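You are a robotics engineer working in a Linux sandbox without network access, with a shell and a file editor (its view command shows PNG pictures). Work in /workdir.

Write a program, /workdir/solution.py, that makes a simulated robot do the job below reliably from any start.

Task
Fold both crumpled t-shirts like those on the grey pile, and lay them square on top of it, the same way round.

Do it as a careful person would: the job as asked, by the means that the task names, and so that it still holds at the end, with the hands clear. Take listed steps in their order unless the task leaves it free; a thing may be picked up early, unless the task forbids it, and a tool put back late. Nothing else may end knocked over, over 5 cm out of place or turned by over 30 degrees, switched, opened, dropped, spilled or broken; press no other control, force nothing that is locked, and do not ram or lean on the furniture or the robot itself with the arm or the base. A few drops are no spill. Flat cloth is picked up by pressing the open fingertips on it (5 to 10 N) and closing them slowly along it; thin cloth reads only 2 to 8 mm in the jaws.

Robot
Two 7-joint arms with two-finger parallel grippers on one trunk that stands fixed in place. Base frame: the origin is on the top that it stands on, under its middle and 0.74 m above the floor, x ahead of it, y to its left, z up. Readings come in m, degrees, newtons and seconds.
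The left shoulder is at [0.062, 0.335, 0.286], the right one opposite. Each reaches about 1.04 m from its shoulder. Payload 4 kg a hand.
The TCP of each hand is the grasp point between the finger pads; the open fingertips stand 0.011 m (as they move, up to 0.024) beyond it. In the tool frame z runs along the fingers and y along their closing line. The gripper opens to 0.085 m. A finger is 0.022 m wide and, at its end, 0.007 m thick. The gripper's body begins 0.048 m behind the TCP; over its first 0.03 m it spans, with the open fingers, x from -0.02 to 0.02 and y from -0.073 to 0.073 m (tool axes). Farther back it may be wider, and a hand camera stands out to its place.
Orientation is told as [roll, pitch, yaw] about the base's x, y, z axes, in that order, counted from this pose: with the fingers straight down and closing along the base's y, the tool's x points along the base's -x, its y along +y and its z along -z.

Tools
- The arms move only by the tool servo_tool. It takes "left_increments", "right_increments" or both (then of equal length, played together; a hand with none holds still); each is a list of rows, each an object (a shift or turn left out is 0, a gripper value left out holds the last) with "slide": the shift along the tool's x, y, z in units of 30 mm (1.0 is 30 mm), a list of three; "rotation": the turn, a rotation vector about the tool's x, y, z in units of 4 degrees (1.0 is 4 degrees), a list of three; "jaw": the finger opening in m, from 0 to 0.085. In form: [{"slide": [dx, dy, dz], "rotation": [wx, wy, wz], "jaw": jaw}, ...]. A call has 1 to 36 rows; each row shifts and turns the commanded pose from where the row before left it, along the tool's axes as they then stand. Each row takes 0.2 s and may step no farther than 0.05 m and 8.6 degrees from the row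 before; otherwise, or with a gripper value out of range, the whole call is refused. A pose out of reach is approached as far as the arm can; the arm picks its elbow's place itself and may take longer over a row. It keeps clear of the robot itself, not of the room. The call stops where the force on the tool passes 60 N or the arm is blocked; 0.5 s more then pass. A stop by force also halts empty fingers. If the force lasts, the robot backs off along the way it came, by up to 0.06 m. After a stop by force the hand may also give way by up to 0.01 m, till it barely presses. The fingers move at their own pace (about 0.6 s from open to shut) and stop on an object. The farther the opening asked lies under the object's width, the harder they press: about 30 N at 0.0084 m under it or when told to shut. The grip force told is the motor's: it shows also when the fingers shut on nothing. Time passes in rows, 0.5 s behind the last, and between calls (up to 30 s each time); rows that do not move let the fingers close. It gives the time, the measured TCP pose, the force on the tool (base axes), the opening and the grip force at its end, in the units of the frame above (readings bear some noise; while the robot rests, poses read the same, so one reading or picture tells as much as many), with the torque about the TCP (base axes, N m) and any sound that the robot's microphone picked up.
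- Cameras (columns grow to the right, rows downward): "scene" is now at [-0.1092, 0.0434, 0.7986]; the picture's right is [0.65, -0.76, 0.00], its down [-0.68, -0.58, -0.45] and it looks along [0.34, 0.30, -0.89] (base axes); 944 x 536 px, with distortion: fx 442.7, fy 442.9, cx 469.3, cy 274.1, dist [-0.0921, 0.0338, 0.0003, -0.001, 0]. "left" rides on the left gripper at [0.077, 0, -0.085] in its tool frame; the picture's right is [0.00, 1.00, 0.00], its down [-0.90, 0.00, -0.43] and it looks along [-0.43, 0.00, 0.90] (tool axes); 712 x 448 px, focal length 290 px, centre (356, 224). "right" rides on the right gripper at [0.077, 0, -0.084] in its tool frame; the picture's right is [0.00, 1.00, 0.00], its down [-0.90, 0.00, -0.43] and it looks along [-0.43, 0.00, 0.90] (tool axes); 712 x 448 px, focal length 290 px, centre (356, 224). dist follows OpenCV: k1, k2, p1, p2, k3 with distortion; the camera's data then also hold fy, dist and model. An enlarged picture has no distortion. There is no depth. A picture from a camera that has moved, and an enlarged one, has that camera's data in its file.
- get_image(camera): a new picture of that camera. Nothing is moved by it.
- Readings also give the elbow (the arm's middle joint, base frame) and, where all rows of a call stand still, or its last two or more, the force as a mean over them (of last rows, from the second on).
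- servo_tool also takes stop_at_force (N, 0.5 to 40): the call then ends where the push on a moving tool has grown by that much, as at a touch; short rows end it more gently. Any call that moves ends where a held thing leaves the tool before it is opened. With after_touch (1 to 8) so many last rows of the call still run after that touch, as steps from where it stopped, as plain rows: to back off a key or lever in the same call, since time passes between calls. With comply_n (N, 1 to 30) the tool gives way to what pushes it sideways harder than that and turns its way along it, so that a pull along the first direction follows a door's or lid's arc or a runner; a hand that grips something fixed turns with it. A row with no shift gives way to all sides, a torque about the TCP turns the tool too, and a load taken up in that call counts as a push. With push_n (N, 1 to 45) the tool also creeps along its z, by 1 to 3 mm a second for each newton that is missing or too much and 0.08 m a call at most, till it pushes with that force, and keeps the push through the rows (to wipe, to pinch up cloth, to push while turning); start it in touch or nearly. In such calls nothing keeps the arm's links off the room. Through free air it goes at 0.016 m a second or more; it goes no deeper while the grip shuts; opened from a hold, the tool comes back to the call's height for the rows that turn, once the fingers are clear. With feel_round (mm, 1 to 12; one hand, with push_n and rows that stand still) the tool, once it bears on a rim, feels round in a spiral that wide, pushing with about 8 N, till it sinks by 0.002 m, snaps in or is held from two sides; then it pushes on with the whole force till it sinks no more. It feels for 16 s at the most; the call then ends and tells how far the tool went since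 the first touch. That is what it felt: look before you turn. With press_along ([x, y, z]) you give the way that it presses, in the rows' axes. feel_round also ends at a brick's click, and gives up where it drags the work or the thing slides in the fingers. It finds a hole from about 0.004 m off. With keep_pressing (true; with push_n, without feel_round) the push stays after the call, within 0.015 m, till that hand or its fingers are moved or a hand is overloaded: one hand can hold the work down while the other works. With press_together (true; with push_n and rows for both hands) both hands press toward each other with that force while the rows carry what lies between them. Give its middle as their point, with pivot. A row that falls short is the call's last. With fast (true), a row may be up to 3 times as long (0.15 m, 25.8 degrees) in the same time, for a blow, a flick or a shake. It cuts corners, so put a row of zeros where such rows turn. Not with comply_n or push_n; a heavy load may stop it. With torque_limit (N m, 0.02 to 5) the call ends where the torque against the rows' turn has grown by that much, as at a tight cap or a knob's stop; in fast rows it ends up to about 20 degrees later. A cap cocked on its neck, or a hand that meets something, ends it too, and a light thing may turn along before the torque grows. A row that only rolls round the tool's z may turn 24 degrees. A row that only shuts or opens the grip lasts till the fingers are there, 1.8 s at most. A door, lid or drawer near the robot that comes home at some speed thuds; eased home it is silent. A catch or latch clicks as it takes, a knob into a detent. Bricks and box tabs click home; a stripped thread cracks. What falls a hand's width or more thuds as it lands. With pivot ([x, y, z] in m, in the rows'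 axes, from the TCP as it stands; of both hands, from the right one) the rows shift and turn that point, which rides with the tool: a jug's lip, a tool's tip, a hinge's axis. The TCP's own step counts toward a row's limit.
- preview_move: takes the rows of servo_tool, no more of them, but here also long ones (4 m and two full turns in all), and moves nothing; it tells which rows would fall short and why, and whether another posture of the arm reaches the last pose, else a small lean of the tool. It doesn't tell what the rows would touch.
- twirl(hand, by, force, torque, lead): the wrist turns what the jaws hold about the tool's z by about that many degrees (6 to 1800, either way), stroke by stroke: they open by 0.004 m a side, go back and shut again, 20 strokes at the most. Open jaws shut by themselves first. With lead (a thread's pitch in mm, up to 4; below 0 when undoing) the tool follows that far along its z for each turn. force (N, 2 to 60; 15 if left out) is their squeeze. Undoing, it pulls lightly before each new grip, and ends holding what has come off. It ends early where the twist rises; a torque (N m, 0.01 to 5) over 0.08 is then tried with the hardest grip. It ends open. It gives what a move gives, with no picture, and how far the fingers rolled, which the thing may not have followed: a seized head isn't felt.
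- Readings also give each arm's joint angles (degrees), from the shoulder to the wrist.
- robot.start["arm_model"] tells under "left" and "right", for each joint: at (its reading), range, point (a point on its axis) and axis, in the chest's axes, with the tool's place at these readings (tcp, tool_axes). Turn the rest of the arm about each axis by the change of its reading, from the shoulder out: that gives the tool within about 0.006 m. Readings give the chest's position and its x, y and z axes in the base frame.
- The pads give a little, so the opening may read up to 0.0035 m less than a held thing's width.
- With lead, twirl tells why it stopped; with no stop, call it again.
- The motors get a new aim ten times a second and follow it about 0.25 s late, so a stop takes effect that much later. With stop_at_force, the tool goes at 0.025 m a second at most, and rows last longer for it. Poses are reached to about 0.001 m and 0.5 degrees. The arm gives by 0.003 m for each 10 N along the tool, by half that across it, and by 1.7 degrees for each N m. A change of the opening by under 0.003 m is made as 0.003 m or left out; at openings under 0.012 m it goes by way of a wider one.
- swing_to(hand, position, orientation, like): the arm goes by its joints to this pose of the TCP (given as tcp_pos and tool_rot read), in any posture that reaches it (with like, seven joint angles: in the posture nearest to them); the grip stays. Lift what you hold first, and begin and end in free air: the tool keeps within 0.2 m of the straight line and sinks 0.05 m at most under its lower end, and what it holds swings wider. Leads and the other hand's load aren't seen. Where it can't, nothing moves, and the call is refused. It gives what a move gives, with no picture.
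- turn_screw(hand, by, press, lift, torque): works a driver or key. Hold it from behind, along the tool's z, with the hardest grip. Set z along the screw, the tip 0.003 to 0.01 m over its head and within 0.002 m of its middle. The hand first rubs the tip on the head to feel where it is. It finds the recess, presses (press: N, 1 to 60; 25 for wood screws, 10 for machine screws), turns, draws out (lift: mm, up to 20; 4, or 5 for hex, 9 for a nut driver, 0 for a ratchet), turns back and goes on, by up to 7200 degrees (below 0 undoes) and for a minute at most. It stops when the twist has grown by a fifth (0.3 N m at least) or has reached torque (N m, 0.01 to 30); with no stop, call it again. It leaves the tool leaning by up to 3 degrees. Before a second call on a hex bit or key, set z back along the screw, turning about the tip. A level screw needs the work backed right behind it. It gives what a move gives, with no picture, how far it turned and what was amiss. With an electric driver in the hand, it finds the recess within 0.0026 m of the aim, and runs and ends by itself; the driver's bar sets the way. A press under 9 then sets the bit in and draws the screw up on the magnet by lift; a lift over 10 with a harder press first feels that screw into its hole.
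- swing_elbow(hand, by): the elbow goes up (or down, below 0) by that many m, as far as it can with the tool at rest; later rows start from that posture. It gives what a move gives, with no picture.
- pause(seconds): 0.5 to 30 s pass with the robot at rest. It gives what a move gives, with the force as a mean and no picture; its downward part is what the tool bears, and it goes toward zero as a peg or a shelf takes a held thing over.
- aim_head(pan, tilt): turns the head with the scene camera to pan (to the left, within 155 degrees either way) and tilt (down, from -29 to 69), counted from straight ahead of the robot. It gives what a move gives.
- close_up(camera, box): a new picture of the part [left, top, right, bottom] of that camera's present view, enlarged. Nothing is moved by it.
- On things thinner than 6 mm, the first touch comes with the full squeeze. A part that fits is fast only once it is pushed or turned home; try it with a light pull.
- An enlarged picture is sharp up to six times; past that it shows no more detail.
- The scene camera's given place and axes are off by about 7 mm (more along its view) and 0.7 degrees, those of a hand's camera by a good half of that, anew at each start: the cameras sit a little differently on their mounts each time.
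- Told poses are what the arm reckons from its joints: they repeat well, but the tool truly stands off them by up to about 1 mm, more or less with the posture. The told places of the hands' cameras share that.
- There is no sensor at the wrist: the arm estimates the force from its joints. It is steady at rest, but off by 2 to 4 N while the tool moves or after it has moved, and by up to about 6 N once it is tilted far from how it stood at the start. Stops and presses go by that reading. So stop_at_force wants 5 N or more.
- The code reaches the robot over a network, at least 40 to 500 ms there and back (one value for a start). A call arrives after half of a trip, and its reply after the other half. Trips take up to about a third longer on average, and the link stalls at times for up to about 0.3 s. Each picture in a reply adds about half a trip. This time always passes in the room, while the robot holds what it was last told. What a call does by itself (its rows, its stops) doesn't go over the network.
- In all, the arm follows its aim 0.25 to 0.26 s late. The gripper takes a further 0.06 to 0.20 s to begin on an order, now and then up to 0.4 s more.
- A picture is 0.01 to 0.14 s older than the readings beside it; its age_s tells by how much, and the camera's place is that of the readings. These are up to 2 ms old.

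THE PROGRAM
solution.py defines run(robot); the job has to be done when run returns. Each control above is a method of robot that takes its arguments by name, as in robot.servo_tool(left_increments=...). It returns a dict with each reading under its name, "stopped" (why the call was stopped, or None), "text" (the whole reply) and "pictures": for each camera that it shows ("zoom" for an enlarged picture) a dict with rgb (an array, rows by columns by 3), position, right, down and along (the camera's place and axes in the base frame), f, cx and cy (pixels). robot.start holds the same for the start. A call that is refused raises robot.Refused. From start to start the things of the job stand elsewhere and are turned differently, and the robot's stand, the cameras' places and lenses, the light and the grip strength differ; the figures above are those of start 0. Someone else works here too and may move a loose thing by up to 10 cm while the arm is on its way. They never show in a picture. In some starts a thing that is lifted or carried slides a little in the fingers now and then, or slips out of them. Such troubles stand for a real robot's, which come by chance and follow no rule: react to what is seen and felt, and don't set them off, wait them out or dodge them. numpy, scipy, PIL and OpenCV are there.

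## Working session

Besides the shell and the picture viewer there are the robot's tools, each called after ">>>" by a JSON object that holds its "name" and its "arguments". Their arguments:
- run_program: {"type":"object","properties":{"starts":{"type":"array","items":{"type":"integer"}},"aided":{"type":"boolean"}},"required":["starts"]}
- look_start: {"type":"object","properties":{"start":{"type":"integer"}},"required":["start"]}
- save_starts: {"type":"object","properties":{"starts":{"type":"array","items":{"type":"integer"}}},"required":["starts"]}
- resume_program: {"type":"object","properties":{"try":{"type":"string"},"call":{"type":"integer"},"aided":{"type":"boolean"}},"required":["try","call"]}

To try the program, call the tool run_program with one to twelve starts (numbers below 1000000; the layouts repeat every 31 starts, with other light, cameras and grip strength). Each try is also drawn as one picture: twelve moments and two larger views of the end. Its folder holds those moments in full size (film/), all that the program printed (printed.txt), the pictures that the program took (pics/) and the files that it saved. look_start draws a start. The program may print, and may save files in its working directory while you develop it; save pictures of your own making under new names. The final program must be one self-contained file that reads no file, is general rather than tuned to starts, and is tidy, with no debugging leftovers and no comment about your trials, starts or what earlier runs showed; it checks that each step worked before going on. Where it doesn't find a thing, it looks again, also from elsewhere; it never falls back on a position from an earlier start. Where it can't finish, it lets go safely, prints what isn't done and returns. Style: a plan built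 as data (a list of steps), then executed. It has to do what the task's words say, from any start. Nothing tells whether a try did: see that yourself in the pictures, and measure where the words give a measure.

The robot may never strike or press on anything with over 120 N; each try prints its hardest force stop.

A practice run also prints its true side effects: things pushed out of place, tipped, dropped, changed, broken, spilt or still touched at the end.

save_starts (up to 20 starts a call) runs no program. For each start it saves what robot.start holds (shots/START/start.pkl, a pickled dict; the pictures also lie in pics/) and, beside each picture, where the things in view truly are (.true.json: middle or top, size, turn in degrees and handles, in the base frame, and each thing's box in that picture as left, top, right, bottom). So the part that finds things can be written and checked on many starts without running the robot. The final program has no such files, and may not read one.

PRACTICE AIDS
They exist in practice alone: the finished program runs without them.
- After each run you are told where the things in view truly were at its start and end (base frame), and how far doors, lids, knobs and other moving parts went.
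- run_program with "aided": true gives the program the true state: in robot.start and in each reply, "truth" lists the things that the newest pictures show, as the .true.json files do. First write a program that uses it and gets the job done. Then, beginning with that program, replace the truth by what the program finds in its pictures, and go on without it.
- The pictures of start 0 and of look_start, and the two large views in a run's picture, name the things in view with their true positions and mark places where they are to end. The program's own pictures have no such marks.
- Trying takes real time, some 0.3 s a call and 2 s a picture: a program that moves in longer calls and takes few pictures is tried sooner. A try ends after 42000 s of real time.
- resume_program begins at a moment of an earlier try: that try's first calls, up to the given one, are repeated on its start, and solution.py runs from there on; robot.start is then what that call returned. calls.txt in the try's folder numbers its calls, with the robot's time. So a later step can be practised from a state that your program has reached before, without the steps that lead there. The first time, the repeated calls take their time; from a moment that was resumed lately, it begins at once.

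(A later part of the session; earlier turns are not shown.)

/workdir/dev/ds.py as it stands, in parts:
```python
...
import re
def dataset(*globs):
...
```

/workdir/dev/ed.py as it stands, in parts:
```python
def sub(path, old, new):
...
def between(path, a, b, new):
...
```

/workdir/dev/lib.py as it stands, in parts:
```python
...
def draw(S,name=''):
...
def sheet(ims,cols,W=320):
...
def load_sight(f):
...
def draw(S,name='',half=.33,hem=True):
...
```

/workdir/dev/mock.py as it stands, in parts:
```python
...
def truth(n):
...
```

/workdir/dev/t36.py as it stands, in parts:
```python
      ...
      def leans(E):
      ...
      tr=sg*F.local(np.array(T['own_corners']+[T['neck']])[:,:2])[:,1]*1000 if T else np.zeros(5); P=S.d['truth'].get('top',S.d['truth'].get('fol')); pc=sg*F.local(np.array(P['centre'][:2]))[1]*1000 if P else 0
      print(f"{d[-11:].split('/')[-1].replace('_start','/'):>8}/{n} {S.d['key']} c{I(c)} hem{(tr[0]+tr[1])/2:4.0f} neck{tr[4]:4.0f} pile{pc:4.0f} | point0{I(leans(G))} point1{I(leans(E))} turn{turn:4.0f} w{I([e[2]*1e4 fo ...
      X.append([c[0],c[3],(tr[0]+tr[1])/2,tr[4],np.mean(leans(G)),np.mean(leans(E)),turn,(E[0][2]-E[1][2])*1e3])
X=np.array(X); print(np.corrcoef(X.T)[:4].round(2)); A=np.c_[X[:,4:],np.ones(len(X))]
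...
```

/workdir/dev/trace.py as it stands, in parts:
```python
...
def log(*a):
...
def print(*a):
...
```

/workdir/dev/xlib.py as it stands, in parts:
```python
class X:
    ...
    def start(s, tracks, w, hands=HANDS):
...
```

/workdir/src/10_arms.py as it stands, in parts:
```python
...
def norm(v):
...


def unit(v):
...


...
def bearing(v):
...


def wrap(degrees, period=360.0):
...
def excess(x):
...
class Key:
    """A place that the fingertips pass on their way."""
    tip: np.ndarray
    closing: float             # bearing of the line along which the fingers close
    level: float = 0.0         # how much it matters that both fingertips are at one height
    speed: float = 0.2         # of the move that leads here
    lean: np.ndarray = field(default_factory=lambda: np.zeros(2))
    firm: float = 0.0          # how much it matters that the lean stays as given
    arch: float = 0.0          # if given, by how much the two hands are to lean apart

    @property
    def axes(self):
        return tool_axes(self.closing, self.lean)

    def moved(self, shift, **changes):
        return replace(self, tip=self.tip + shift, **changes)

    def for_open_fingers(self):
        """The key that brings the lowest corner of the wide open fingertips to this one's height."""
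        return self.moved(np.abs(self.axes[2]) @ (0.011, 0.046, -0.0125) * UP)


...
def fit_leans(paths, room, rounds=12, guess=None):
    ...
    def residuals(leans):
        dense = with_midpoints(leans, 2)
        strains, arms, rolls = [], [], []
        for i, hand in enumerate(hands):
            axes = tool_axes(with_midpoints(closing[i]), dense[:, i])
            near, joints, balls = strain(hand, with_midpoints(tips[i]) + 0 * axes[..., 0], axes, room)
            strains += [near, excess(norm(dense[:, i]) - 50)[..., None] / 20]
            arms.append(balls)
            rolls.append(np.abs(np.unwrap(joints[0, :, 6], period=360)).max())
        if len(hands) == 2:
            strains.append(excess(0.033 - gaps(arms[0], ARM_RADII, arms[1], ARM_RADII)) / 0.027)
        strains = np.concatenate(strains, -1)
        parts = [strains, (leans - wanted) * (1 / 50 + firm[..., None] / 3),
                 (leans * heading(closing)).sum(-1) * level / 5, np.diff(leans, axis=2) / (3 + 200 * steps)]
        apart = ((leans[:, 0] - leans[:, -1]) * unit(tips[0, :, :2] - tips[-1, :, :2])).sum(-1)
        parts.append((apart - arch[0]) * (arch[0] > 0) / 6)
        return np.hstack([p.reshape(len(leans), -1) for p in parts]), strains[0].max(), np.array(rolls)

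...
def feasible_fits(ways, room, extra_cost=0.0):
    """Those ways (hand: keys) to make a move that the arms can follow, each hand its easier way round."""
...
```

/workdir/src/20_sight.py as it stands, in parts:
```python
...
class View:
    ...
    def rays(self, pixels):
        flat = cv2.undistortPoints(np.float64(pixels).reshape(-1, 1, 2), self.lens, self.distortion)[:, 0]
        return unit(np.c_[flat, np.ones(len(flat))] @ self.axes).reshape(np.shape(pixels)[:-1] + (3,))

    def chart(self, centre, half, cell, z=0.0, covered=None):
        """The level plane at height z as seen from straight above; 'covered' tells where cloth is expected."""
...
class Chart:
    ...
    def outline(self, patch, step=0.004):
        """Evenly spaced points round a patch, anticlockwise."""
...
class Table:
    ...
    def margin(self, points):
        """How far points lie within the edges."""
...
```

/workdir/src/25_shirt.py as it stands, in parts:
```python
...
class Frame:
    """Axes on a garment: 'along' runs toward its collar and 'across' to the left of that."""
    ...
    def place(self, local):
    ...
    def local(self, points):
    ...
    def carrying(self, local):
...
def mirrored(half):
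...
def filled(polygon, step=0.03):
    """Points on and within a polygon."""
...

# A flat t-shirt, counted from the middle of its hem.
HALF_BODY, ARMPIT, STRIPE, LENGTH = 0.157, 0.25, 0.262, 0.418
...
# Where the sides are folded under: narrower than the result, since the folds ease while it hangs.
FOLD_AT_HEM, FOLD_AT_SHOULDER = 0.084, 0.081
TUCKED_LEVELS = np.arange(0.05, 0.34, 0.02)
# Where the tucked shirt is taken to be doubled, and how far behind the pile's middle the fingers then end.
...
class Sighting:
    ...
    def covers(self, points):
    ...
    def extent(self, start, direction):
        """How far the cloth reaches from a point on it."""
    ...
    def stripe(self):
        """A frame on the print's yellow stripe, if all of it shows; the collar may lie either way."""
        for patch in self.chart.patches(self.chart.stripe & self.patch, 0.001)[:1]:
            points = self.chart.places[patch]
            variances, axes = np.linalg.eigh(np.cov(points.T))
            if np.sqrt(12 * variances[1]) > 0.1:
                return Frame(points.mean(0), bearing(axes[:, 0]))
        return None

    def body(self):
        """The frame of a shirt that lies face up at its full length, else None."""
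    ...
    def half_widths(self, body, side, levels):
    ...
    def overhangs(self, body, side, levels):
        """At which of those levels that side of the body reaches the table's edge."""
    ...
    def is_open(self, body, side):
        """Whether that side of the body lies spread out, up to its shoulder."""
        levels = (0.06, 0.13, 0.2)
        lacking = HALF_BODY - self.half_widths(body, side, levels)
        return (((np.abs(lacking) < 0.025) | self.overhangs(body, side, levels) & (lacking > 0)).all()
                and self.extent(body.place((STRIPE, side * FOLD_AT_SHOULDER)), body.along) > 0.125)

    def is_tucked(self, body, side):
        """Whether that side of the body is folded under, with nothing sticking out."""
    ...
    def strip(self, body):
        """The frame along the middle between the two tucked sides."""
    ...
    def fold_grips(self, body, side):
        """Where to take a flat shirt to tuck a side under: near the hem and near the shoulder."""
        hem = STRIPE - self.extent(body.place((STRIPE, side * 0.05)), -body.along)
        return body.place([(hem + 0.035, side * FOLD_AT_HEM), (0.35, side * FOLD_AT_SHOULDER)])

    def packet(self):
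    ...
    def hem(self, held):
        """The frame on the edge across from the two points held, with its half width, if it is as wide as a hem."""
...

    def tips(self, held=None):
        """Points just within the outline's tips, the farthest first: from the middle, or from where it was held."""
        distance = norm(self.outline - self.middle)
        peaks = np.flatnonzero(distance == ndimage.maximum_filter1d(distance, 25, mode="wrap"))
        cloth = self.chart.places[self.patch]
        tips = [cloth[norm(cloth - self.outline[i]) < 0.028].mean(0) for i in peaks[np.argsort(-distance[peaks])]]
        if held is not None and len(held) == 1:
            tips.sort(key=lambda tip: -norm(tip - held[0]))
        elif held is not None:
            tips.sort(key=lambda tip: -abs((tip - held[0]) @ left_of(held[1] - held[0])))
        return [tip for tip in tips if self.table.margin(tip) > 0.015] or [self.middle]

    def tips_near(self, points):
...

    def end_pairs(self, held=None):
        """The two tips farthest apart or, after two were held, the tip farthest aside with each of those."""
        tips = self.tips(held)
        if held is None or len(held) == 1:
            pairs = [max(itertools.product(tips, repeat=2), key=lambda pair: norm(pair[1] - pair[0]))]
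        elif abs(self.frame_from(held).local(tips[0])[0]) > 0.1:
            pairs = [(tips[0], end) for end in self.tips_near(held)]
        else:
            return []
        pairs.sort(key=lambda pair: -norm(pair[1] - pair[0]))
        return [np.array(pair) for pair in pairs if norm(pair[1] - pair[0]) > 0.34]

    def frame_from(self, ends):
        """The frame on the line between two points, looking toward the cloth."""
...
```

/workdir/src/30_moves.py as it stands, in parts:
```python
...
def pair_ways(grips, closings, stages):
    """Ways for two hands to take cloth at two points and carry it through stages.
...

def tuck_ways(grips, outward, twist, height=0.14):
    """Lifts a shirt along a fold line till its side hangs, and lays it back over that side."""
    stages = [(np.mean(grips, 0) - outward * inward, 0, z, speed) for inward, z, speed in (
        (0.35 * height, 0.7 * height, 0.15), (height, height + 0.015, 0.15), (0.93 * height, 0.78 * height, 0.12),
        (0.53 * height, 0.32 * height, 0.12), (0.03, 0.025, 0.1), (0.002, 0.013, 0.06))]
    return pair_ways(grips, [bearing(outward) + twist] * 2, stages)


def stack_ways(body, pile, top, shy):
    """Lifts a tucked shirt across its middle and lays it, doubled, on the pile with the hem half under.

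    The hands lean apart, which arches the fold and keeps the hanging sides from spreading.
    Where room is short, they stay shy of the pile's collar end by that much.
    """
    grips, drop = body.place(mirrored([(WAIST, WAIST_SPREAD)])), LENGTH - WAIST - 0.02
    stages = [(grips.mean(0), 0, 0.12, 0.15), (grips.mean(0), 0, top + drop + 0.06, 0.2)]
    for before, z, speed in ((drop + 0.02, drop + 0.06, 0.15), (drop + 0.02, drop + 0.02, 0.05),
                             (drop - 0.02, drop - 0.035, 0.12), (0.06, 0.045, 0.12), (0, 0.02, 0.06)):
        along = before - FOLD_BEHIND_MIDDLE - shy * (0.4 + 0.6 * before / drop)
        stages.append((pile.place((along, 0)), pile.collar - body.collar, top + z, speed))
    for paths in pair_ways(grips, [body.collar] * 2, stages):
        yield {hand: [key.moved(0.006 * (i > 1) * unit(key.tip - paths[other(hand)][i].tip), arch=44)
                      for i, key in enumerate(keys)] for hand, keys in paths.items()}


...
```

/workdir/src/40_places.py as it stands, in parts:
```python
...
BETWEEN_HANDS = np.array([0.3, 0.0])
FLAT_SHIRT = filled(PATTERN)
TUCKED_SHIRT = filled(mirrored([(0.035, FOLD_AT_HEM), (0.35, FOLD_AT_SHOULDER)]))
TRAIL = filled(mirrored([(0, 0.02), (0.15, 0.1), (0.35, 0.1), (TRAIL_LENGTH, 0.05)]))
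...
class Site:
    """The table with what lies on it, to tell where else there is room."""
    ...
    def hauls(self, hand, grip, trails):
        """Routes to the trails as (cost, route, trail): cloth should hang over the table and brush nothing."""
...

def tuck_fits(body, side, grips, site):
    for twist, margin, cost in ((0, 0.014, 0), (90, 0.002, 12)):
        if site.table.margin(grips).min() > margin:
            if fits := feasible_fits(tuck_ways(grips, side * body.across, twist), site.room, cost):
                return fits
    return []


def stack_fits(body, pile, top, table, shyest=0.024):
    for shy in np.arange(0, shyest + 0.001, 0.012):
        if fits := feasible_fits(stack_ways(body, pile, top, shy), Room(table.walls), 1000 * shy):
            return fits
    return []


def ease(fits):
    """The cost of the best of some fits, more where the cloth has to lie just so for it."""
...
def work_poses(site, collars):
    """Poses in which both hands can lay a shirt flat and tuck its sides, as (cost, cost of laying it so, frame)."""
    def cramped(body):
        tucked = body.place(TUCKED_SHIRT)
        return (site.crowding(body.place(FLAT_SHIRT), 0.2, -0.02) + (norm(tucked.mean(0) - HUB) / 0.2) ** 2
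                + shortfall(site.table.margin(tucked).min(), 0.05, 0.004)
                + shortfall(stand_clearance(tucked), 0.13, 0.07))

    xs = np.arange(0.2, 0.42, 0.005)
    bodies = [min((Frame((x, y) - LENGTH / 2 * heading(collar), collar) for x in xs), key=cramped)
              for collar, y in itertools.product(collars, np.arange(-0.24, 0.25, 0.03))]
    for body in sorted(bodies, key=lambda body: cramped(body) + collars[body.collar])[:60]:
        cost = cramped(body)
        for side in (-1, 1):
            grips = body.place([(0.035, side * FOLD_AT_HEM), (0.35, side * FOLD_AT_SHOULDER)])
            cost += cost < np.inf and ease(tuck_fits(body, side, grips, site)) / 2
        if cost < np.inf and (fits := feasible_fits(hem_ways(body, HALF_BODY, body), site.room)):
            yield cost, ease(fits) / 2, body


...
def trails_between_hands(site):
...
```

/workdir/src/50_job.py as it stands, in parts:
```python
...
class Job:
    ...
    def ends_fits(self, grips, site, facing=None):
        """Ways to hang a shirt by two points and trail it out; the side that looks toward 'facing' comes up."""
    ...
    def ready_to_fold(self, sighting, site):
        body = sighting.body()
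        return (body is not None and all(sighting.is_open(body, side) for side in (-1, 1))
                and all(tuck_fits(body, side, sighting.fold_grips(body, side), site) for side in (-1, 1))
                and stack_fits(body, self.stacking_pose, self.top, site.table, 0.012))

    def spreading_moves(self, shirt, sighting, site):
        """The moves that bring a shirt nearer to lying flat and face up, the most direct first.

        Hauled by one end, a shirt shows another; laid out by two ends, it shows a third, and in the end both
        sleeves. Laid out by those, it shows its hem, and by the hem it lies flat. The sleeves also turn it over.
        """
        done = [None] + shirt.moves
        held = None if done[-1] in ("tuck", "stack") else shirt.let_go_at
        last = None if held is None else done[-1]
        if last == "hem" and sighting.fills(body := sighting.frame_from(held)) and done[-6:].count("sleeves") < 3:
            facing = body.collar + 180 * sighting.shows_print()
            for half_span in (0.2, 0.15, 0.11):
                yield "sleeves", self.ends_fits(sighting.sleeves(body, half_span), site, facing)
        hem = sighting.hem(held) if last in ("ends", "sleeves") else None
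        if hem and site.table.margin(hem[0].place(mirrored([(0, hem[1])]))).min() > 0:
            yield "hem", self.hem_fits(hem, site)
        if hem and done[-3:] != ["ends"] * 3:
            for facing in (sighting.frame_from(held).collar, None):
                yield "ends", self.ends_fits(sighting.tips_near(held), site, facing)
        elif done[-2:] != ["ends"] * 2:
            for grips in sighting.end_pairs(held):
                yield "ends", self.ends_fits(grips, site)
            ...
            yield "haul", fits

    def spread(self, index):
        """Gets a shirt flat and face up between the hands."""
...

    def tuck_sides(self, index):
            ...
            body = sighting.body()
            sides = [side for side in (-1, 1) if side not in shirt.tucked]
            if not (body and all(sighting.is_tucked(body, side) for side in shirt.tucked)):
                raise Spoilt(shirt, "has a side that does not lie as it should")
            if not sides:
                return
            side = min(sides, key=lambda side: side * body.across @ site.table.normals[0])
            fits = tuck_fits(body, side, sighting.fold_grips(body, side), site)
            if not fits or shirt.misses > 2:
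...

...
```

View /workdir/dev/a.png

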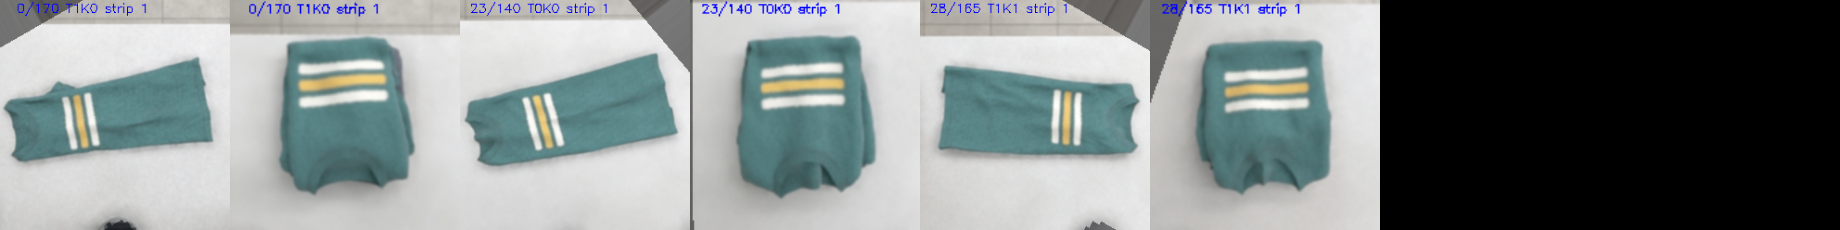

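```bash
cd /workdir && export OMP_NUM_THREADS=1 && cat > dev/t37.py <<'E'
exec(open('/workdir/dev/lib.py').read())
ims=[]
for spec in sys.argv[1:]:
  g,lo,hi=spec.split(':')
  for f in sorted(glob.glob(f'/workdir/runs/{g}/s*.pkl')):
    n=int(f[-8:-4])
    if not int(lo)<=n<=int(hi): continue
    S=load_sight(f); B=S.body(); s=f"{g[9:]}/{n} {S.d['by'][:6]}"
    if S.d['key']=='fol': continue
    if B:
        site=Site(S.table); print(s,B.origin,round(B.collar),'open',[bool(S.is_open(B,x)) for x in(-1,1)],'tucked',[bool(S.is_tucked(B,x)) for x in(-1,1)],'fits',[[round(q.worst,2) for q in tuck_fits(B,x,S.fold_grips(B,x),site)] for x in(-1,1)],'margin',[S.table.margin(S.fold_grips(B,x)) for x in(-1,1)],round(S.table.offsets[0],3))
    ims.append(draw(S,s,.3))
sheet(ims,7,260)
E
python3 dev/t37.py 040_start131:100:480 040_start35:150:210 040_start42:400:440 | sed 's/np.float64//g'
```

```text
131/160 spread [ 0.214 -0.247] 86 open [True, True] tucked [False, False] fits [[(0.13)], [(0.26)]] margin [array([0.019, 0.002]), array([0.186, 0.164])] 0.32
131/163 tuck_s [ 0.212 -0.245] 86 open [True, True] tucked [False, False] fits [[], [(0.26)]] margin [array([ 0.017, -0.002]), array([0.184, 0.16 ])] 0.316
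131/179 tuck_s [ 0.201 -0.242] 84 open [False, False] tucked [False, True] fits [[], [(0.26)]] margin [array([ 0.027, -0.004]), array([0.194, 0.157])] 0.317
131/185 spread [ 0.203 -0.242] 84 open [True, False] tucked [False, True] fits [[], [(0.26)]] margin [array([ 0.026, -0.002]), array([0.193, 0.159])] 0.317
131/359 spread [ 0.206 -0.244] 83 open [False, True] tucked [False, False] fits [[], [(0.21)]] margin [array([ 0.025, -0.006]), array([0.192, 0.155])] 0.32
131/409 spread [ 0.224 -0.246] 84 open [False, True] tucked [True, False] fits [[], [(0.16)]] margin [array([ 0.007, -0.021]), array([0.175, 0.14 ])] 0.32
131/459 spread [ 0.229 -0.243] 83 open [False, True] tucked [True, False] fits [[], [(0.16)]] margin [array([ 0.003, -0.029]), array([0.17 , 0.132])] 0.32
35/167 spread [ 0.485 -0.004] 133 open [True, True] tucked [False, False] fits [[(0.09)], [(0.09)]] margin [array([0.054, 0.371]), array([0.054, 0.377])] 0.367
35/169 tuck_s [ 0.485 -0.006] 133 open [True, True] tucked [False, False] fits [[(0.09)], [(0.09)]] margin [array([0.054, 0.371]), array([0.055, 0.376])] 0.368
35/189 tuck_s [ 0.474 -0.011] 131 open [True, False] tucked [False, True] fits [[(0.1)], [(0.09)]] margin [array([0.049, 0.373]), array([0.051, 0.383])] 0.368
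```

View /workdir/dev/a.png

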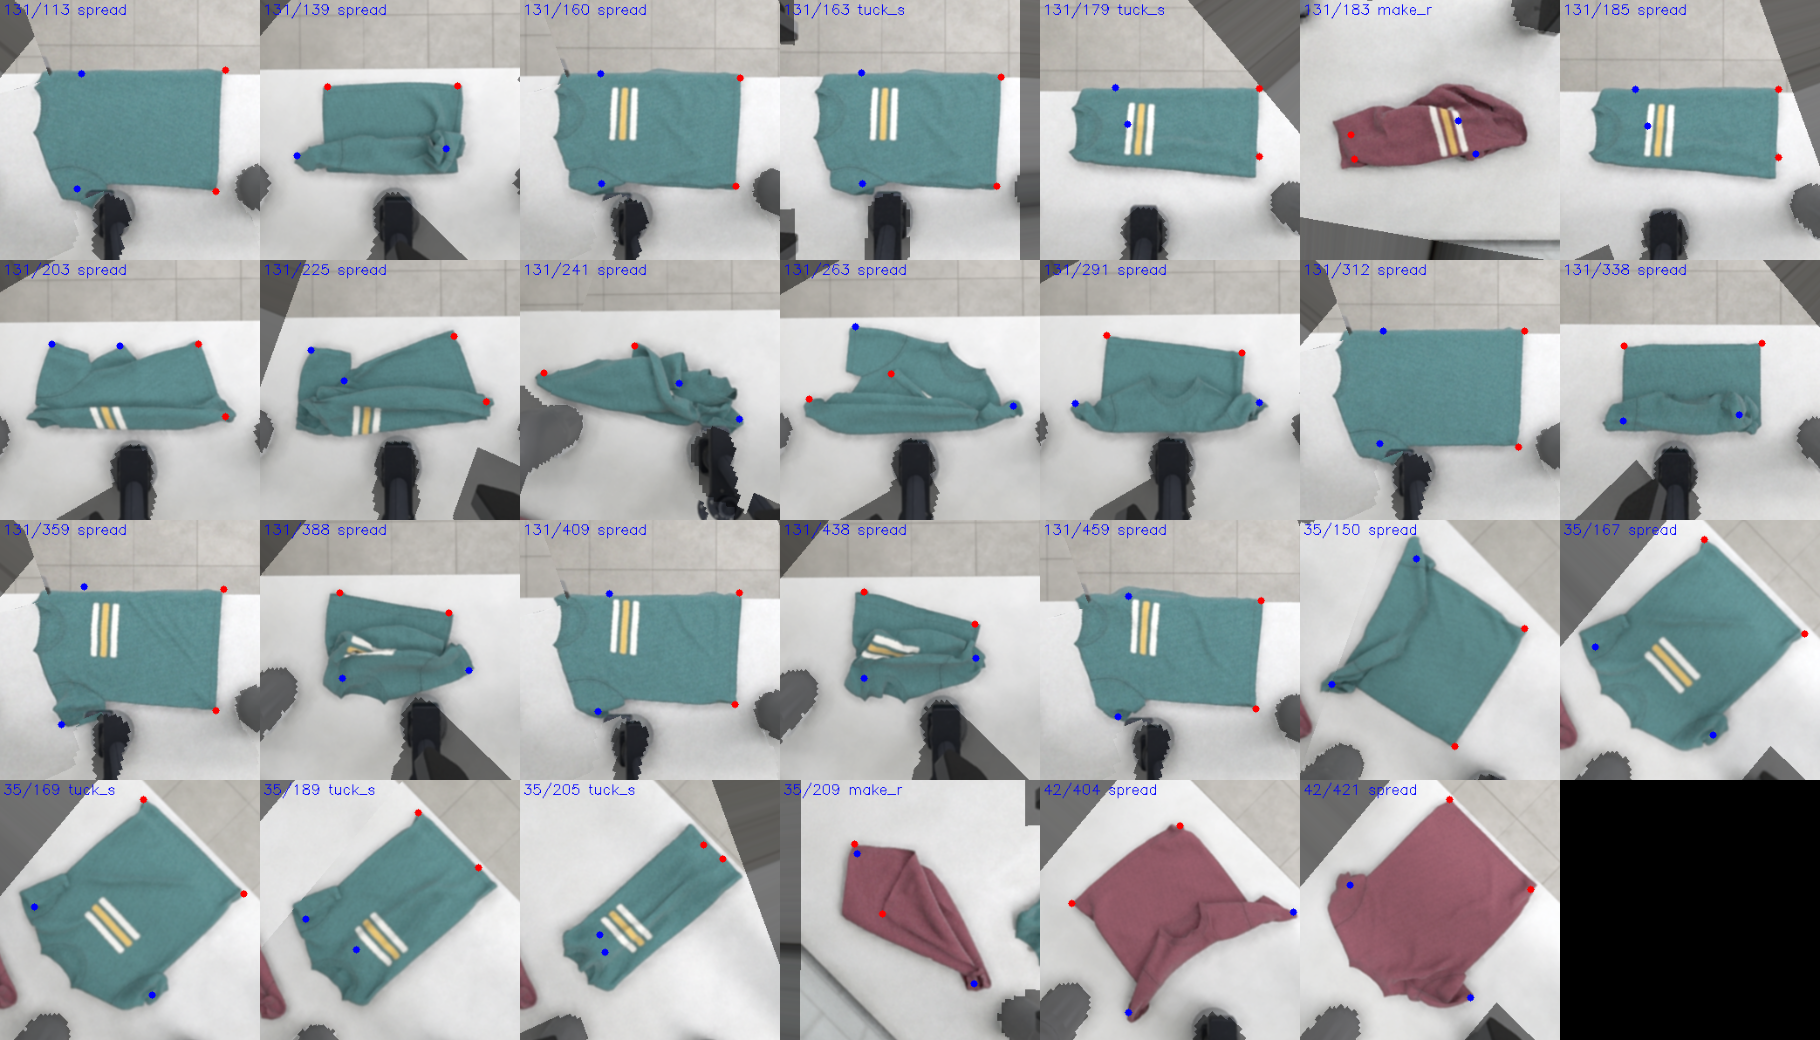

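```bash
cd /workdir && export OMP_NUM_THREADS=1 && cat dev/ed.py && python3 - <<'E'
exec(open('dev/ed.py').read())
sub(25,'''FOLD_AT_HEM, FOLD_AT_SHOULDER = 0.084, 0.081
''','''FOLD_AT_HEM, FOLD_AT_SHOULDER = 0.082, 0.079
FOLD_LINE = np.array([(0.035, FOLD_AT_HEM), (0.35, FOLD_AT_SHOULDER)])
''')
sub(25,"if np.sqrt(12 * variances[1]) > 0.1:","if np.sqrt(12 * variances[1]) > 0.088:")
sub(25,'''        return body.place([(hem + 0.035, side * FOLD_AT_HEM), (0.35, side * FOLD_AT_SHOULDER)])
''','''        return body.place(FOLD_LINE * (1, side) + [(hem, 0), (0, 0)])
''')
sub(25,'''        lacking = HALF_BODY - self.half_widths(body, side, levels)
        return (((np.abs(lacking) < 0.025) | self.overhangs(body, side, levels) & (lacking > 0)).all()
                and self.extent(body.place((STRIPE, side * FOLD_AT_SHOULDER)), body.along) > 0.125)
''','''        lacking = HALF_BODY - self.half_widths(body, side, levels)
        shoulder = body.place((0.387, side * FOLD_AT_SHOULDER))
        return (((np.abs(lacking) < 0.025) | self.overhangs(body, side, levels) & (lacking > 0)).all()
                and (self.covers([shoulder])[0] or self.table.margin(shoulder) < 0.01))
''')
sub(25,'''    def tips(self, held=None):''','''    def just_within(self, corner):
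        cloth = self.chart.places[self.patch]
        return cloth[norm(cloth - corner) < 0.028].mean(0)

    def tips(self, held=None):''')
sub(25,'''        peaks = np.flatnonzero(distance == ndimage.maximum_filter1d(distance, 25, mode="wrap"))
        cloth = self.chart.places[self.patch]
        tips = [cloth[norm(cloth - self.outline[i]) < 0.028].mean(0) for i in peaks[np.argsort(-distance[peaks])]]
''','''        farthest = sorted(np.flatnonzero(peaks(distance, 25)), key=distance.item, reverse=True)
        tips = [self.just_within(corner) for corner in self.outline[farthest]]
''')
sub(25,'''# A flat t-shirt, counted''','''def peaks(ring, window):
    return ring == ndimage.maximum_filter1d(ring, window, mode="wrap")


# A flat t-shirt, counted''')
sub(25,'''    def end_pairs(self, held=None):''','''    def loose_sleeve(self, held):
        """The tip of a sleeve that sticks out away from the two points held: a corner near an armpit's notch."""
        ring, aside = self.outline, self.frame_from(held).local(self.outline)[:, 0]
        bend = wrap(bearing(np.roll(ring, -6, 0) - ring) - bearing(ring - np.roll(ring, 6, 0)))
        notches = ring[peaks(-bend, 15) & (bend < -45) & (aside > 0.04) & ~self.hidden]
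        by_notch = (np.abs(norm(ring[:, None] - notches) - 0.08) < 0.045).any(1)
        aside *= peaks(bend, 15) & (bend > 35) & by_notch & (self.table.margin(ring) > 0)
        return self.just_within(ring[aside.argmax()]) if aside.max() > 0.1 else None

    def end_pairs(self, held=None):''')
between(30,'def tuck_ways(','def stack_ways(','''def tuck_ways(body, side, grips, goal, height=0.14):
    """Lifts a shirt along a fold line till its side hangs, lays it back over that side and draws it into 'goal'."""
    middle = body.local(grips.mean(0))
    stages = [(frame.place(middle - (0, side * inward)), frame.collar - body.collar, z, speed)
              for frame, inward, z, speed in (
                  (body, 0.35 * height, 0.7 * height, 0.15), (body, height, height + 0.015, 0.15),
                  (body, 0.93 * height, 0.78 * height, 0.12), (body, 0.53 * height, 0.32 * height, 0.12),
                  (body, 0.03, 0.025, 0.1), (goal, 0.002, 0.013, 0.06))]
    return pair_ways(grips, [body.collar + 90] * 2, stages)


''')
between(40,'def tuck_fits(','def stack_fits(','''def inner_side(body, table):
    """The side of a shirt that lies away from the table's front edge."""
    return -1 if body.across @ table.normals[0] > 0 else 1


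def drawn_in(body, side, table):
    """Where the tuck of a side is to leave a shirt, so that the other fold line lies well on the table."""
    if side * body.across @ table.normals[0] > -0.7:
        return body
    pulls = excess(0.03 - table.margin(body.place(FOLD_LINE * (1, -side))))
    slope, offset = np.polyfit(FOLD_LINE[:, 0], side * pulls, 1)
    return body.carrying(Frame((0, offset), np.degrees(slope)))


def tuck_fits(body, side, grips, site):
    if site.table.margin(grips).min() < 0.01:
        return []
    return feasible_fits(tuck_ways(body, side, grips, drawn_in(body, side, site.table)), site.room)


def tucking_cost(body, site):
    """How hard it is for the arms to tuck both sides of a shirt that lies so."""
    inner = inner_side(body, site.table)
    return sum(ease(tuck_fits(frame, side, frame.place(FOLD_LINE * (1, side)), site))
               for frame, side in ((body, inner), (drawn_in(body, inner, site.table), -inner)))


''')
sub(40,'TUCKED_SHIRT = filled(mirrored([(0.035, FOLD_AT_HEM), (0.35, FOLD_AT_SHOULDER)]))','TUCKED_SHIRT = filled(mirrored(FOLD_LINE))')
sub(40,'''        for side in (-1, 1):
            grips = body.place([(0.035, side * FOLD_AT_HEM), (0.35, side * FOLD_AT_SHOULDER)])
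            cost += cost < np.inf and ease(tuck_fits(body, side, grips, site)) / 2
''','''        cost += cost < np.inf and tucking_cost(body, site) / 2
''')
sub(50,'''                and all(tuck_fits(body, side, sighting.fold_grips(body, side), site) for side in (-1, 1))
''','''                and tucking_cost(body, site) < np.inf
''')
sub(50,'''            sides = [side for side in (-1, 1) if side not in shirt.tucked]
''','')
sub(50,'''            if not sides:
                return
            side = min(sides, key=lambda side: side * body.across @ site.table.normals[0])
''','''            if len(shirt.tucked) == 2:
                return
            side = -shirt.tucked[0] if shirt.tucked else inner_side(body, site.table)
''')
between(50,'''        if hem and done[-3:] != ["ends"] * 3:''','    def spread(self','''        tips, may_repeat = sighting.tips(held), done[-3:] != ["ends"] * 3
        sleeve = sighting.loose_sleeve(held) if last in ("ends", "sleeves") and not hem else None
        if hem and may_repeat:
            for facing in (sighting.frame_from(held).collar, None):
                yield "ends", self.ends_fits(sighting.tips_near(held), site, facing)
        elif sleeve is not None:
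            near, far = sorted(sighting.tips_near(held), key=lambda end: norm(end - sleeve))
            if may_repeat and norm(near - sleeve) > 0.27 and norm(far - sleeve) > 0.37:
                yield "ends", self.ends_fits(np.array([sleeve, far]), site)
            tips.insert(0, sleeve)
        elif done[-2:] != ["ends"] * 2:
            for grips in sighting.end_pairs(held):
                yield "ends", self.ends_fits(grips, site)
        if last == "haul" and norm(sighting.middle - BETWEEN_HANDS) > 0.35:
            tips.reverse()  # a shirt that was set aside comes back by the same end
        for fits in self.hauls(shirt, sighting, tips, site, trails_between_hands(site)):
            yield "haul", fits

''')
E
cat > dev/t38.py <<'E'
exec(open('/workdir/dev/ds.py').read())
from collections import Counter
C=Counter()
for name,mv,held,S,nx in dataset('040*','038_start10*'):
    if mv!='ends' or S.hem(held): continue
    T=np.array(S.truth['own_corners'])[:,:2]; k=lambda p:'S'*int((norm(T[2:]-p)<.07).sum())+'h'*int((norm(T[:2]-p)<.05).sum()) or 'x'
    s=S.loose_sleeve(held)
    if s is None: C['none']+=1; continue
    near,far=sorted(S.tips_near(held),key=lambda e:norm(e-s))
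    C[('E',k(s),k(far)) if norm(near-s)>.27 and norm(far-s)>.37 else ('H',k(s),k(far))]+=1
print(C)
E
python3 dev/t38.py; sed -i "s/'fits',\[\[round(q.worst,2) for q in tuck_fits(B,x,S.fold_grips(B,x),site)\] for x in(-1,1)\]/'cost',round(tucking_cost(B,site),1),vars(drawn_in(B,inner_side(B,S.table),S.table))/" dev/t37.py; python3 dev/t37.py 040_start131:100:480 040_start35:150:210 | sed 's/np.float64//g'
```

```text
def sub(path, old, new):
    path='/workdir/src/'+[f for f in __import__('os').listdir('/workdir/src') if f.startswith(str(path))][0] if isinstance(path,int) else path
    s=open(path).read(); assert s.count(old)==1,(path,old,s.count(old)); open(path,'w').write(s.replace(old,new))
def between(path, a, b, new):
    path='/workdir/src/'+[f for f in __import__('os').listdir('/workdir/src') if f.startswith(str(path))][0] if isinstance(path,int) else path
    s=open(path).read(); i=s.index(a); j=s.index(b,i+1) if b else len(s); open(path,'w').write(s[:i]+new+s[j:])
Counter({'none': 35, ('H', 'S', 'h'): 14, ('H', 'S', 'x'): 10, ('H', 'S', 'S'): 9, ('E', 'S', 'S'): 8, ('H', 'h', 'S'): 3, ('H', 'x', 'x'): 3, ('H', 'SS', 'h'): 1, ('H', 'SS', 'hh'): 1, ('H', 'h', 'x'): 1, ('H', 'x', 'S'): 1})
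131/160 spread [ 0.214 -0.247] 86 open [True, True] tucked [False, False] cost 3.1 {'origin': array([ 0.206, -0.246]), 'collar': (88.95485398408859)} margin [array([0.021, 0.004]), array([0.184, 0.162])] 0.32
131/163 tuck_s [ 0.212 -0.245] 86 open [True, True] tucked [False, False] cost 3.1 {'origin': array([ 0.202, -0.244]), 'collar': (88.95429650190738)} margin [array([ 0.019, -0.   ]), array([0.182, 0.158])] 0.316
131/179 tuck_s [ 0.199 -0.242] 83 open [True, False] tucked [False, True] cost 3.0 {'origin': array([ 0.202, -0.242]), 'collar': (88.82477958617784)} margin [array([ 0.031, -0.003]), array([0.195, 0.154])] 0.317
131/185 spread [ 0.2   -0.242] 83 open [True, False] tucked [False, True] cost 3.0 {'origin': array([ 0.203, -0.242]), 'collar': (88.94744170125001)} margin [array([ 0.03 , -0.001]), array([0.194, 0.156])] 0.317
131/359 spread [ 0.206 -0.244] 83 open [True, True] tucked [False, False] cost 2.9 {'origin': array([ 0.206, -0.244]), 'collar': (88.94749046986112)} margin [array([ 0.027, -0.004]), array([0.19 , 0.153])] 0.32
131/409 spread [ 0.224 -0.246] 84 open [True, True] tucked [True, False] cost 2.8 {'origin': array([ 0.206, -0.244]), 'collar': (88.94911381105109)} margin [array([ 0.009, -0.019]), array([0.173, 0.138])] 0.32
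131/459 spread [ 0.229 -0.243] 83 open [True, True] tucked [True, False] cost 2.6 {'origin': array([ 0.207, -0.24 ]), 'collar': (88.94680484332238)} margin [array([ 0.005, -0.027]), array([0.168, 0.13 ])] 0.32
35/167 spread [ 0.485 -0.004] 133 open [True, True] tucked [False, False] cost 1.4 {'origin': array([ 0.485, -0.004]), 'collar': (132.51506579808205)} margin [array([0.055, 0.371]), array([0.054, 0.377])] 0.367
35/169 tuck_s [ 0.485 -0.006] 133 open [True, True] tucked [False, False] cost 1.4 {'origin': array([ 0.485, -0.006]), 'collar': (132.62170262822244)} margin [array([0.054, 0.371]), array([0.055, 0.376])] 0.368
35/189 tuck_s [ 0.472 -0.012] 131 open [True, False] tucked [False, True] cost 1.6 {'origin': array([ 0.472, -0.012]), 'collar': (130.61979958127662)} margin [array([0.049, 0.373]), array([0.051, 0.383])] 0.368
35/205 tuck_s [ 0.477 -0.01 ] 130 open [False, False] tucked [True, True] cost 1.5 {'origin': array([ 0.477, -0.01 ]), 'collar': (130.02937774418723)} margin [array([0.045, 0.366]), array([0.049, 0.378])] 0.364
```

```bash
cd /workdir && export OMP_NUM_THREADS=1 && cat > dev/t38.py <<'E'
exec(open('/workdir/dev/ds.py').read())
from collections import defaultdict
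C=defaultdict(list); ims=[]
for name,mv,held,S,nx in dataset('040*','038_start10*','038_start[345][1468]'):
    if mv!='ends' or S.hem(held): continue
    T=np.array(S.truth['own_corners'])[:,:2]; k=lambda p:'S'*int((norm(T[2:]-p)<.07).sum())+'h'*int((norm(T[:2]-p)<.05).sum()) or 'x'
    s=S.loose_sleeve(held)
    if s is None:
        if name.startswith(('040','40')): ims.append(draw(S,name,.3))
        continue
    near,far=sorted(S.tips_near(held),key=lambda e:norm(e-s))
    C[k(s),k(far)].append('%.0f/%.0f'%(norm(near-s)*100,norm(far-s)*100)+'!'*int(norm(S.tips_near(held)-held).max()>.05))
for k in C: print(k,*C[k])
sheet(ims,9,200)
E
python3 dev/t38.py
```

```text
('S', 'h') 16/42 16/40 20/44 19/44 19/44 16/43 27/30 24/32 18/31 28/29! 16/39 18/40 20/27 20/28 23/26 14/44
('S', 'S') 20/41 19/40 33/43 21/40 22/40 28/42 20/38 27/36! 30/43 30/43 31/42 32/44 27/33! 29/44 21/40 27/36 33/45 29/46 30/44 32/43 29/44 22/26 15/37 13/36 17/35 29/43 27/40
('SS', 'h') 19/40
('S', 'x') 18/38 21/34 23/37 20/36 26/29 25/27 15/36 30/31 17/36 31/32 22/34 21/29
('SS', 'hh') 20/34
('h', 'S') 22/28 21/30 23/30
('h', 'x') 15/30
('x', 'x') 23/34 19/32 25/34
('x', 'S') 14/34
('SS', 'x') 21/34
```

View /workdir/dev/a.png

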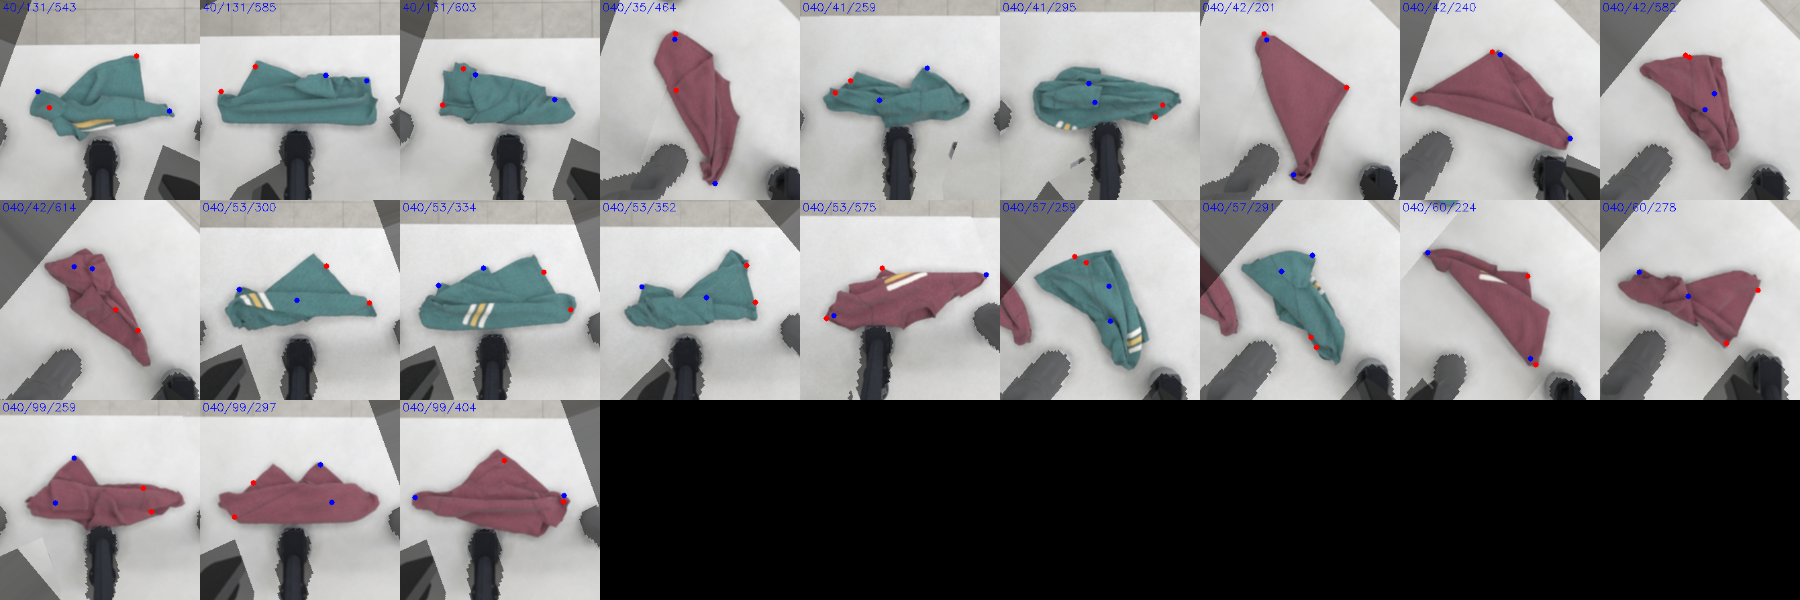

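```bash
cd /workdir && export OMP_NUM_THREADS=1 && python3 - <<'E'
exec(open('dev/ed.py').read())
sub(50,'''            near, far = sorted(sighting.tips_near(held), key=lambda end: norm(end - sleeve))
            if may_repeat and norm(near - sleeve) > 0.27 and norm(far - sleeve) > 0.37:
''','''            far = max(sighting.tips_near(held), key=lambda end: norm(end - sleeve))
            if may_repeat and norm(far - sleeve) > 0.375:
''')
sub('dev/t36.py','''      print(f"{d[-11:]''','''      tk=list(re.finditer(r'^# (\\d+) r\\d+ tuck \\[\\(',L[:m.start()],re.M))[-1]; S1=load_sight([g for g in fs if int(g[-8:-4])<=int(tk[1])][-1]); B1=S1.body(); order=np.sign(np.mean(S1.half_widths(B1,-1,[.1,.2]))-np.mean(S1.half_widths(B1,1,[.1,.2]))); trav=sg*F.local(np.mean([e[0][:2] for e in G],0))[1]
      print(int(order),round(trav,2),f"{d[-11:]''')
sub('dev/t36.py','np.mean(leans(G)),np.mean(leans(E)),turn,(E[0][2]-E[1][2])*1e3]','np.mean(leans(E))-np.mean(leans(G)),order,turn/90,trav]')
sub('dev/t36.py','[c[0],c[3],','[c[2],c[3],')
E
python3 dev/t36.py '031*' '035*' '038*' '039*' '040*' > /tmp/o; head -14 /tmp/o; tail -8 /tmp/o; cut -c1-2 /tmp/o | tr '\n' ' '
```

```text
Traceback (most recent call last):
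  File "/workdir/dev/t36.py", line 27, in <module>
    tk=list(re.finditer(r'^# (\d+) r\d+ tuck \[\(',L[:m.start()],re.M))[-1]; S1=load_sight([g for g in fs if int(g[-8:-4])<=int(tk[1])][-1]); B1=S1.body(); order=np.sign(np.mean(S1.half_widths(B1,-1,[.1,.2]))-np.mean(S1.half_widths(B1,1,[.1,.2]))); trav=sg*F.local(np.mean([e[0][:2] for e in G],0))[1]
       ~~~~~~~~~~~~~~~~~~~~~~~~~~~~~~~~~~~~~~~~~~~~~~~~~~~~~~~~~~~~~~~~^^^^
IndexError: list index out of range
```

```bash
cd /workdir && export OMP_NUM_THREADS=1; python3 dev/t36.py '035*' '038*' '039*' '040*' > /tmp/o; head -12 /tmp/o; tail -8 /tmp/o; cut -c1-2 /tmp/o | tr '\n' ' '
```

```text
1 -0.43   035/32/143 tea c  -2    5   10   12 hem   8 neck   6 pile  -6 | point0 -25   19 point1  -9   33 turn  20 w  60   56
1 -0.44   035/32/284 red c   6   16   22   22 hem  28 neck  23 pile  -5 | point0 -26   18 point1  -9   35 turn  14 w  64   76
1 -0.47   035/32/588 red c   9   13   15   20 hem  25 neck   8 pile  -7 | point0 -27   15 point1  -8   34 turn  11 w  60   56
1 -0.43   035/32/850 red c   6   11   13   15 hem  27 neck  11 pile  -7 | point0 -25   17 point1  -9   34 turn  12 w  64   80
-1 -0.37   035/59/196 tea c   0    7    9    2 hem  -3 neck   5 pile  -3 | point0 -22   22 point1 -22   21 turn -86 w  77   71
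-1 -0.35   035/59/378 red c  -4    0   -2    1 hem  -1 neck   5 pile  -1 | point0 -20   24 point1 -21   22 turn -96 w  80   68
-1 -0.35   38/102/222 tea c   1    7   11   12 hem  20 neck  16 pile   0 | point0 -23   21 point1  -9   34 turn   1 w  55   84
-1 -0.35   38/102/357 red c   1    4   10    9 hem  17 neck  13 pile  -2 | point0 -23   21 point1  -9   35 turn   0 w  65   79
1 -0.54   38/103/240 tea c   1    5    4    4 hem   6 neck  -3 pile   1 | point0 -23   21 point1  -8   36 turn  97 w  64   68
1 -0.55   38/103/562 red c   4    9   15   19 hem  36 neck  23 pile   1 | point0 -22   21 point1  -8   37 turn  93 w  55   77
1 -0.47   38/107/193 tea c  -1   -3   -9   -5 hem -46 neck -17 pile  -1 | point0 -28   16 point1 -16   27 turn  79 w  37   71
1 -0.47   38/107/499 tea c   1    3    5    8 hem  19 neck  -8 pile   1 | point0 -26   16 point1 -17   26 turn  84 w  71   69
[[ 1.    0.91  0.76  0.48  0.54  0.3   0.32 -0.18]
 [ 0.91  1.    0.61  0.47  0.54  0.4   0.36 -0.24]
 [ 0.76  0.61  1.    0.3   0.58  0.28  0.38 -0.15]
 [ 0.48  0.47  0.3   1.    0.01 -0.29 -0.31  0.27]]
[ 0.847  0.797 -3.006 -0.562 -3.594] 5.8469182527395525 6.486039391241347 5.373055660349844
[ 0.838  1.963 -3.679 -2.124 -3.614] 6.490733588772536 7.097532157518403 5.81500797890504
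[ 2.195 -0.231  0.151 32.963  1.435] 12.643193445298351 18.086407375814638 14.558514484031683
[  1.084  -1.661 -10.535 -18.035 -12.653] 4.616658094366465 9.08325283623205 7.816988507745614
1  1  1  1  -1 -1 -1 -1 1  1  1  1  1  1  1  1  1  1  -1 -1 1  1  1  1  1  -1 -1 -1 1  1  1  -1 -1 1  1  1  1  -1 -1 -1 1  1  -1 1  -1 -1 -1 -1 1  [[  [  [  [ [  [  [  [  
```

```bash
cd /workdir && export OMP_NUM_THREADS=1 && python3 - <<'E'
exec(open('dev/ed.py').read())
sub(10,'''        apart = ((leans[:, 0] - leans[:, -1]) * unit(tips[0, :, :2] - tips[-1, :, :2])).sum(-1)
        parts.append((apart - arch[0]) * (arch[0] > 0) / 6)
''','''        if arch.any():
            sideways = (leans * unit(tips[0, :, :2] - tips[1, :, :2])).sum(-1)
            parts += [(sideways[:, 0] - sideways[:, 1] - arch[0]) / 6, (sideways - sideways[..., 1:2]).mean(1) / 8]
''')
sub(10,"# if given, by how much the two hands are to lean apart","# if given, the two hands lean apart by that much and keep their leans")
sub(30,"(drop + 0.02, drop + 0.02, 0.05)","(drop + 0.02, drop + 0.02, 0.025)")
E
cat > dev/t39.py <<'E'
exec(open('/workdir/dev/lib.py').read())
import re
for d in [f for g in sys.argv[1:] for f in sorted(glob.glob('/workdir/runs/'+g))]:
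    L=open(d+'/log.txt').read(); fs=sorted(glob.glob(d+'/s*.pkl'))
    for m in list(re.finditer(r'^# (\d+) r\d+ stack (\[\(.*)',L,re.M))[:2]:
        n=int(m[1]); Ss=[load_sight(g) for g in [g for g in fs if int(g[-8:-4])<=n][-2:]]; S=Ss[0]; B=S.body()
        G=Ss[1].d['truth'].get('top',Ss[1].d['truth']['fol']); P=Frame(np.array(G['centre'][:2]),G['yaw']+90)
        f=stack_fits(S.strip(B),P,.04 if Ss[1].d['key']=='fol' else .065,S.table)
        if not f: print(d[-8:],n,m[2],'NONE'); continue
        a,b=f[0].paths['left'],f[0].paths['right']
        print(d[-8:],n,m[2][:22],round(f[0].cost,1),round(f[0].worst,2),[(int(x.lean@unit(x.tip-y.tip)[:2]),int(y.lean@unit(x.tip-y.tip)[:2])) for x,y in list(zip(a,b))[1:-1:3]])
E
python3 dev/t39.py '040*' '038_start38' '038_start44'
```

```text
_start33 142 [('lr', 6.2, 0.4)] 9.0 1.0 [(18, -25), (18, -24), (17, -25), (18, -25)]
_start33 300 [('lr', 6.3, 0.5)] NONE
_start34 188 [('lr', 5.7, 0.2)] 8.7 0.97 [(10, -31), (8, -36), (11, -32)]
_start34 576 [('lr', 6.0, 0.2)] NONE
_start35 445 [('lr', 5.4, 0.2)] NONE
_start35 627 [('lr', 5.7, 0.2)] NONE
_start41 221 [('lr', 8.3, 0.3)] 17.0 0.92 [(13, -25), (16, -27), (10, -34), (14, -30)]
_start41 519 [('lr', 8.7, 0.3)] 13.7 0.61 [(13, -27), (15, -28), (9, -35), (14, -29)]
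_start42 168 [('lr', 5.7, 0.2)] NONE
_start42 184 [('lr', 5.7, 0.2)] NONE
_start49 143 [('lr', 6.8, 0.5)] 7.9 0.55 [(17, -26), (16, -26), (17, -25), (17, -26)]
_start49 308 [('lr', 7.0, 0.5)] 8.0 0.57 [(17, -26), (16, -26), (17, -25), (17, -26)]
_start53 227 [('lr', 8.2, 0.3)] NONE
_start53 537 [('lr', 9.1, 0.3)] 12.8 0.54 [(12, -28), (14, -29), (8, -35), (13, -30)]
_start57 179 [('lr', 5.8, 0.2)] NONE
_start57 195 [('lr', 5.8, 0.2)] NONE
_start60 190 [('lr', 6.2, 0.2)] NONE
_start60 451 [('lr', 6.5, 0.2)] NONE
_start92 143 [('lr', 9.5, 0.4)] 10.9 0.49 [(15, -27), (10, -31), (16, -27), (15, -27)]
_start92 303 [('lr', 11.3, 0.4)] 13.2 0.52 [(14, -29), (11, -31), (15, -28), (14, -29)]
_start99 218 [('lr', 8.9, 0.3)] 11.9 0.51 [(10, -30), (12, -30), (7, -36), (11, -31)]
_start38 265 [('lr', 11.7, 1.0)] NONE
_start44 256 [('lr', 7.6, 0.3)] 9.9 0.59 [(13, -28), (14, -28), (10, -33), (14, -29)]
_start44 659 [('lr', 7.0, 0.2)] 10.2 0.91 [(11, -31), (12, -30), (9, -34), (11, -32)]
```

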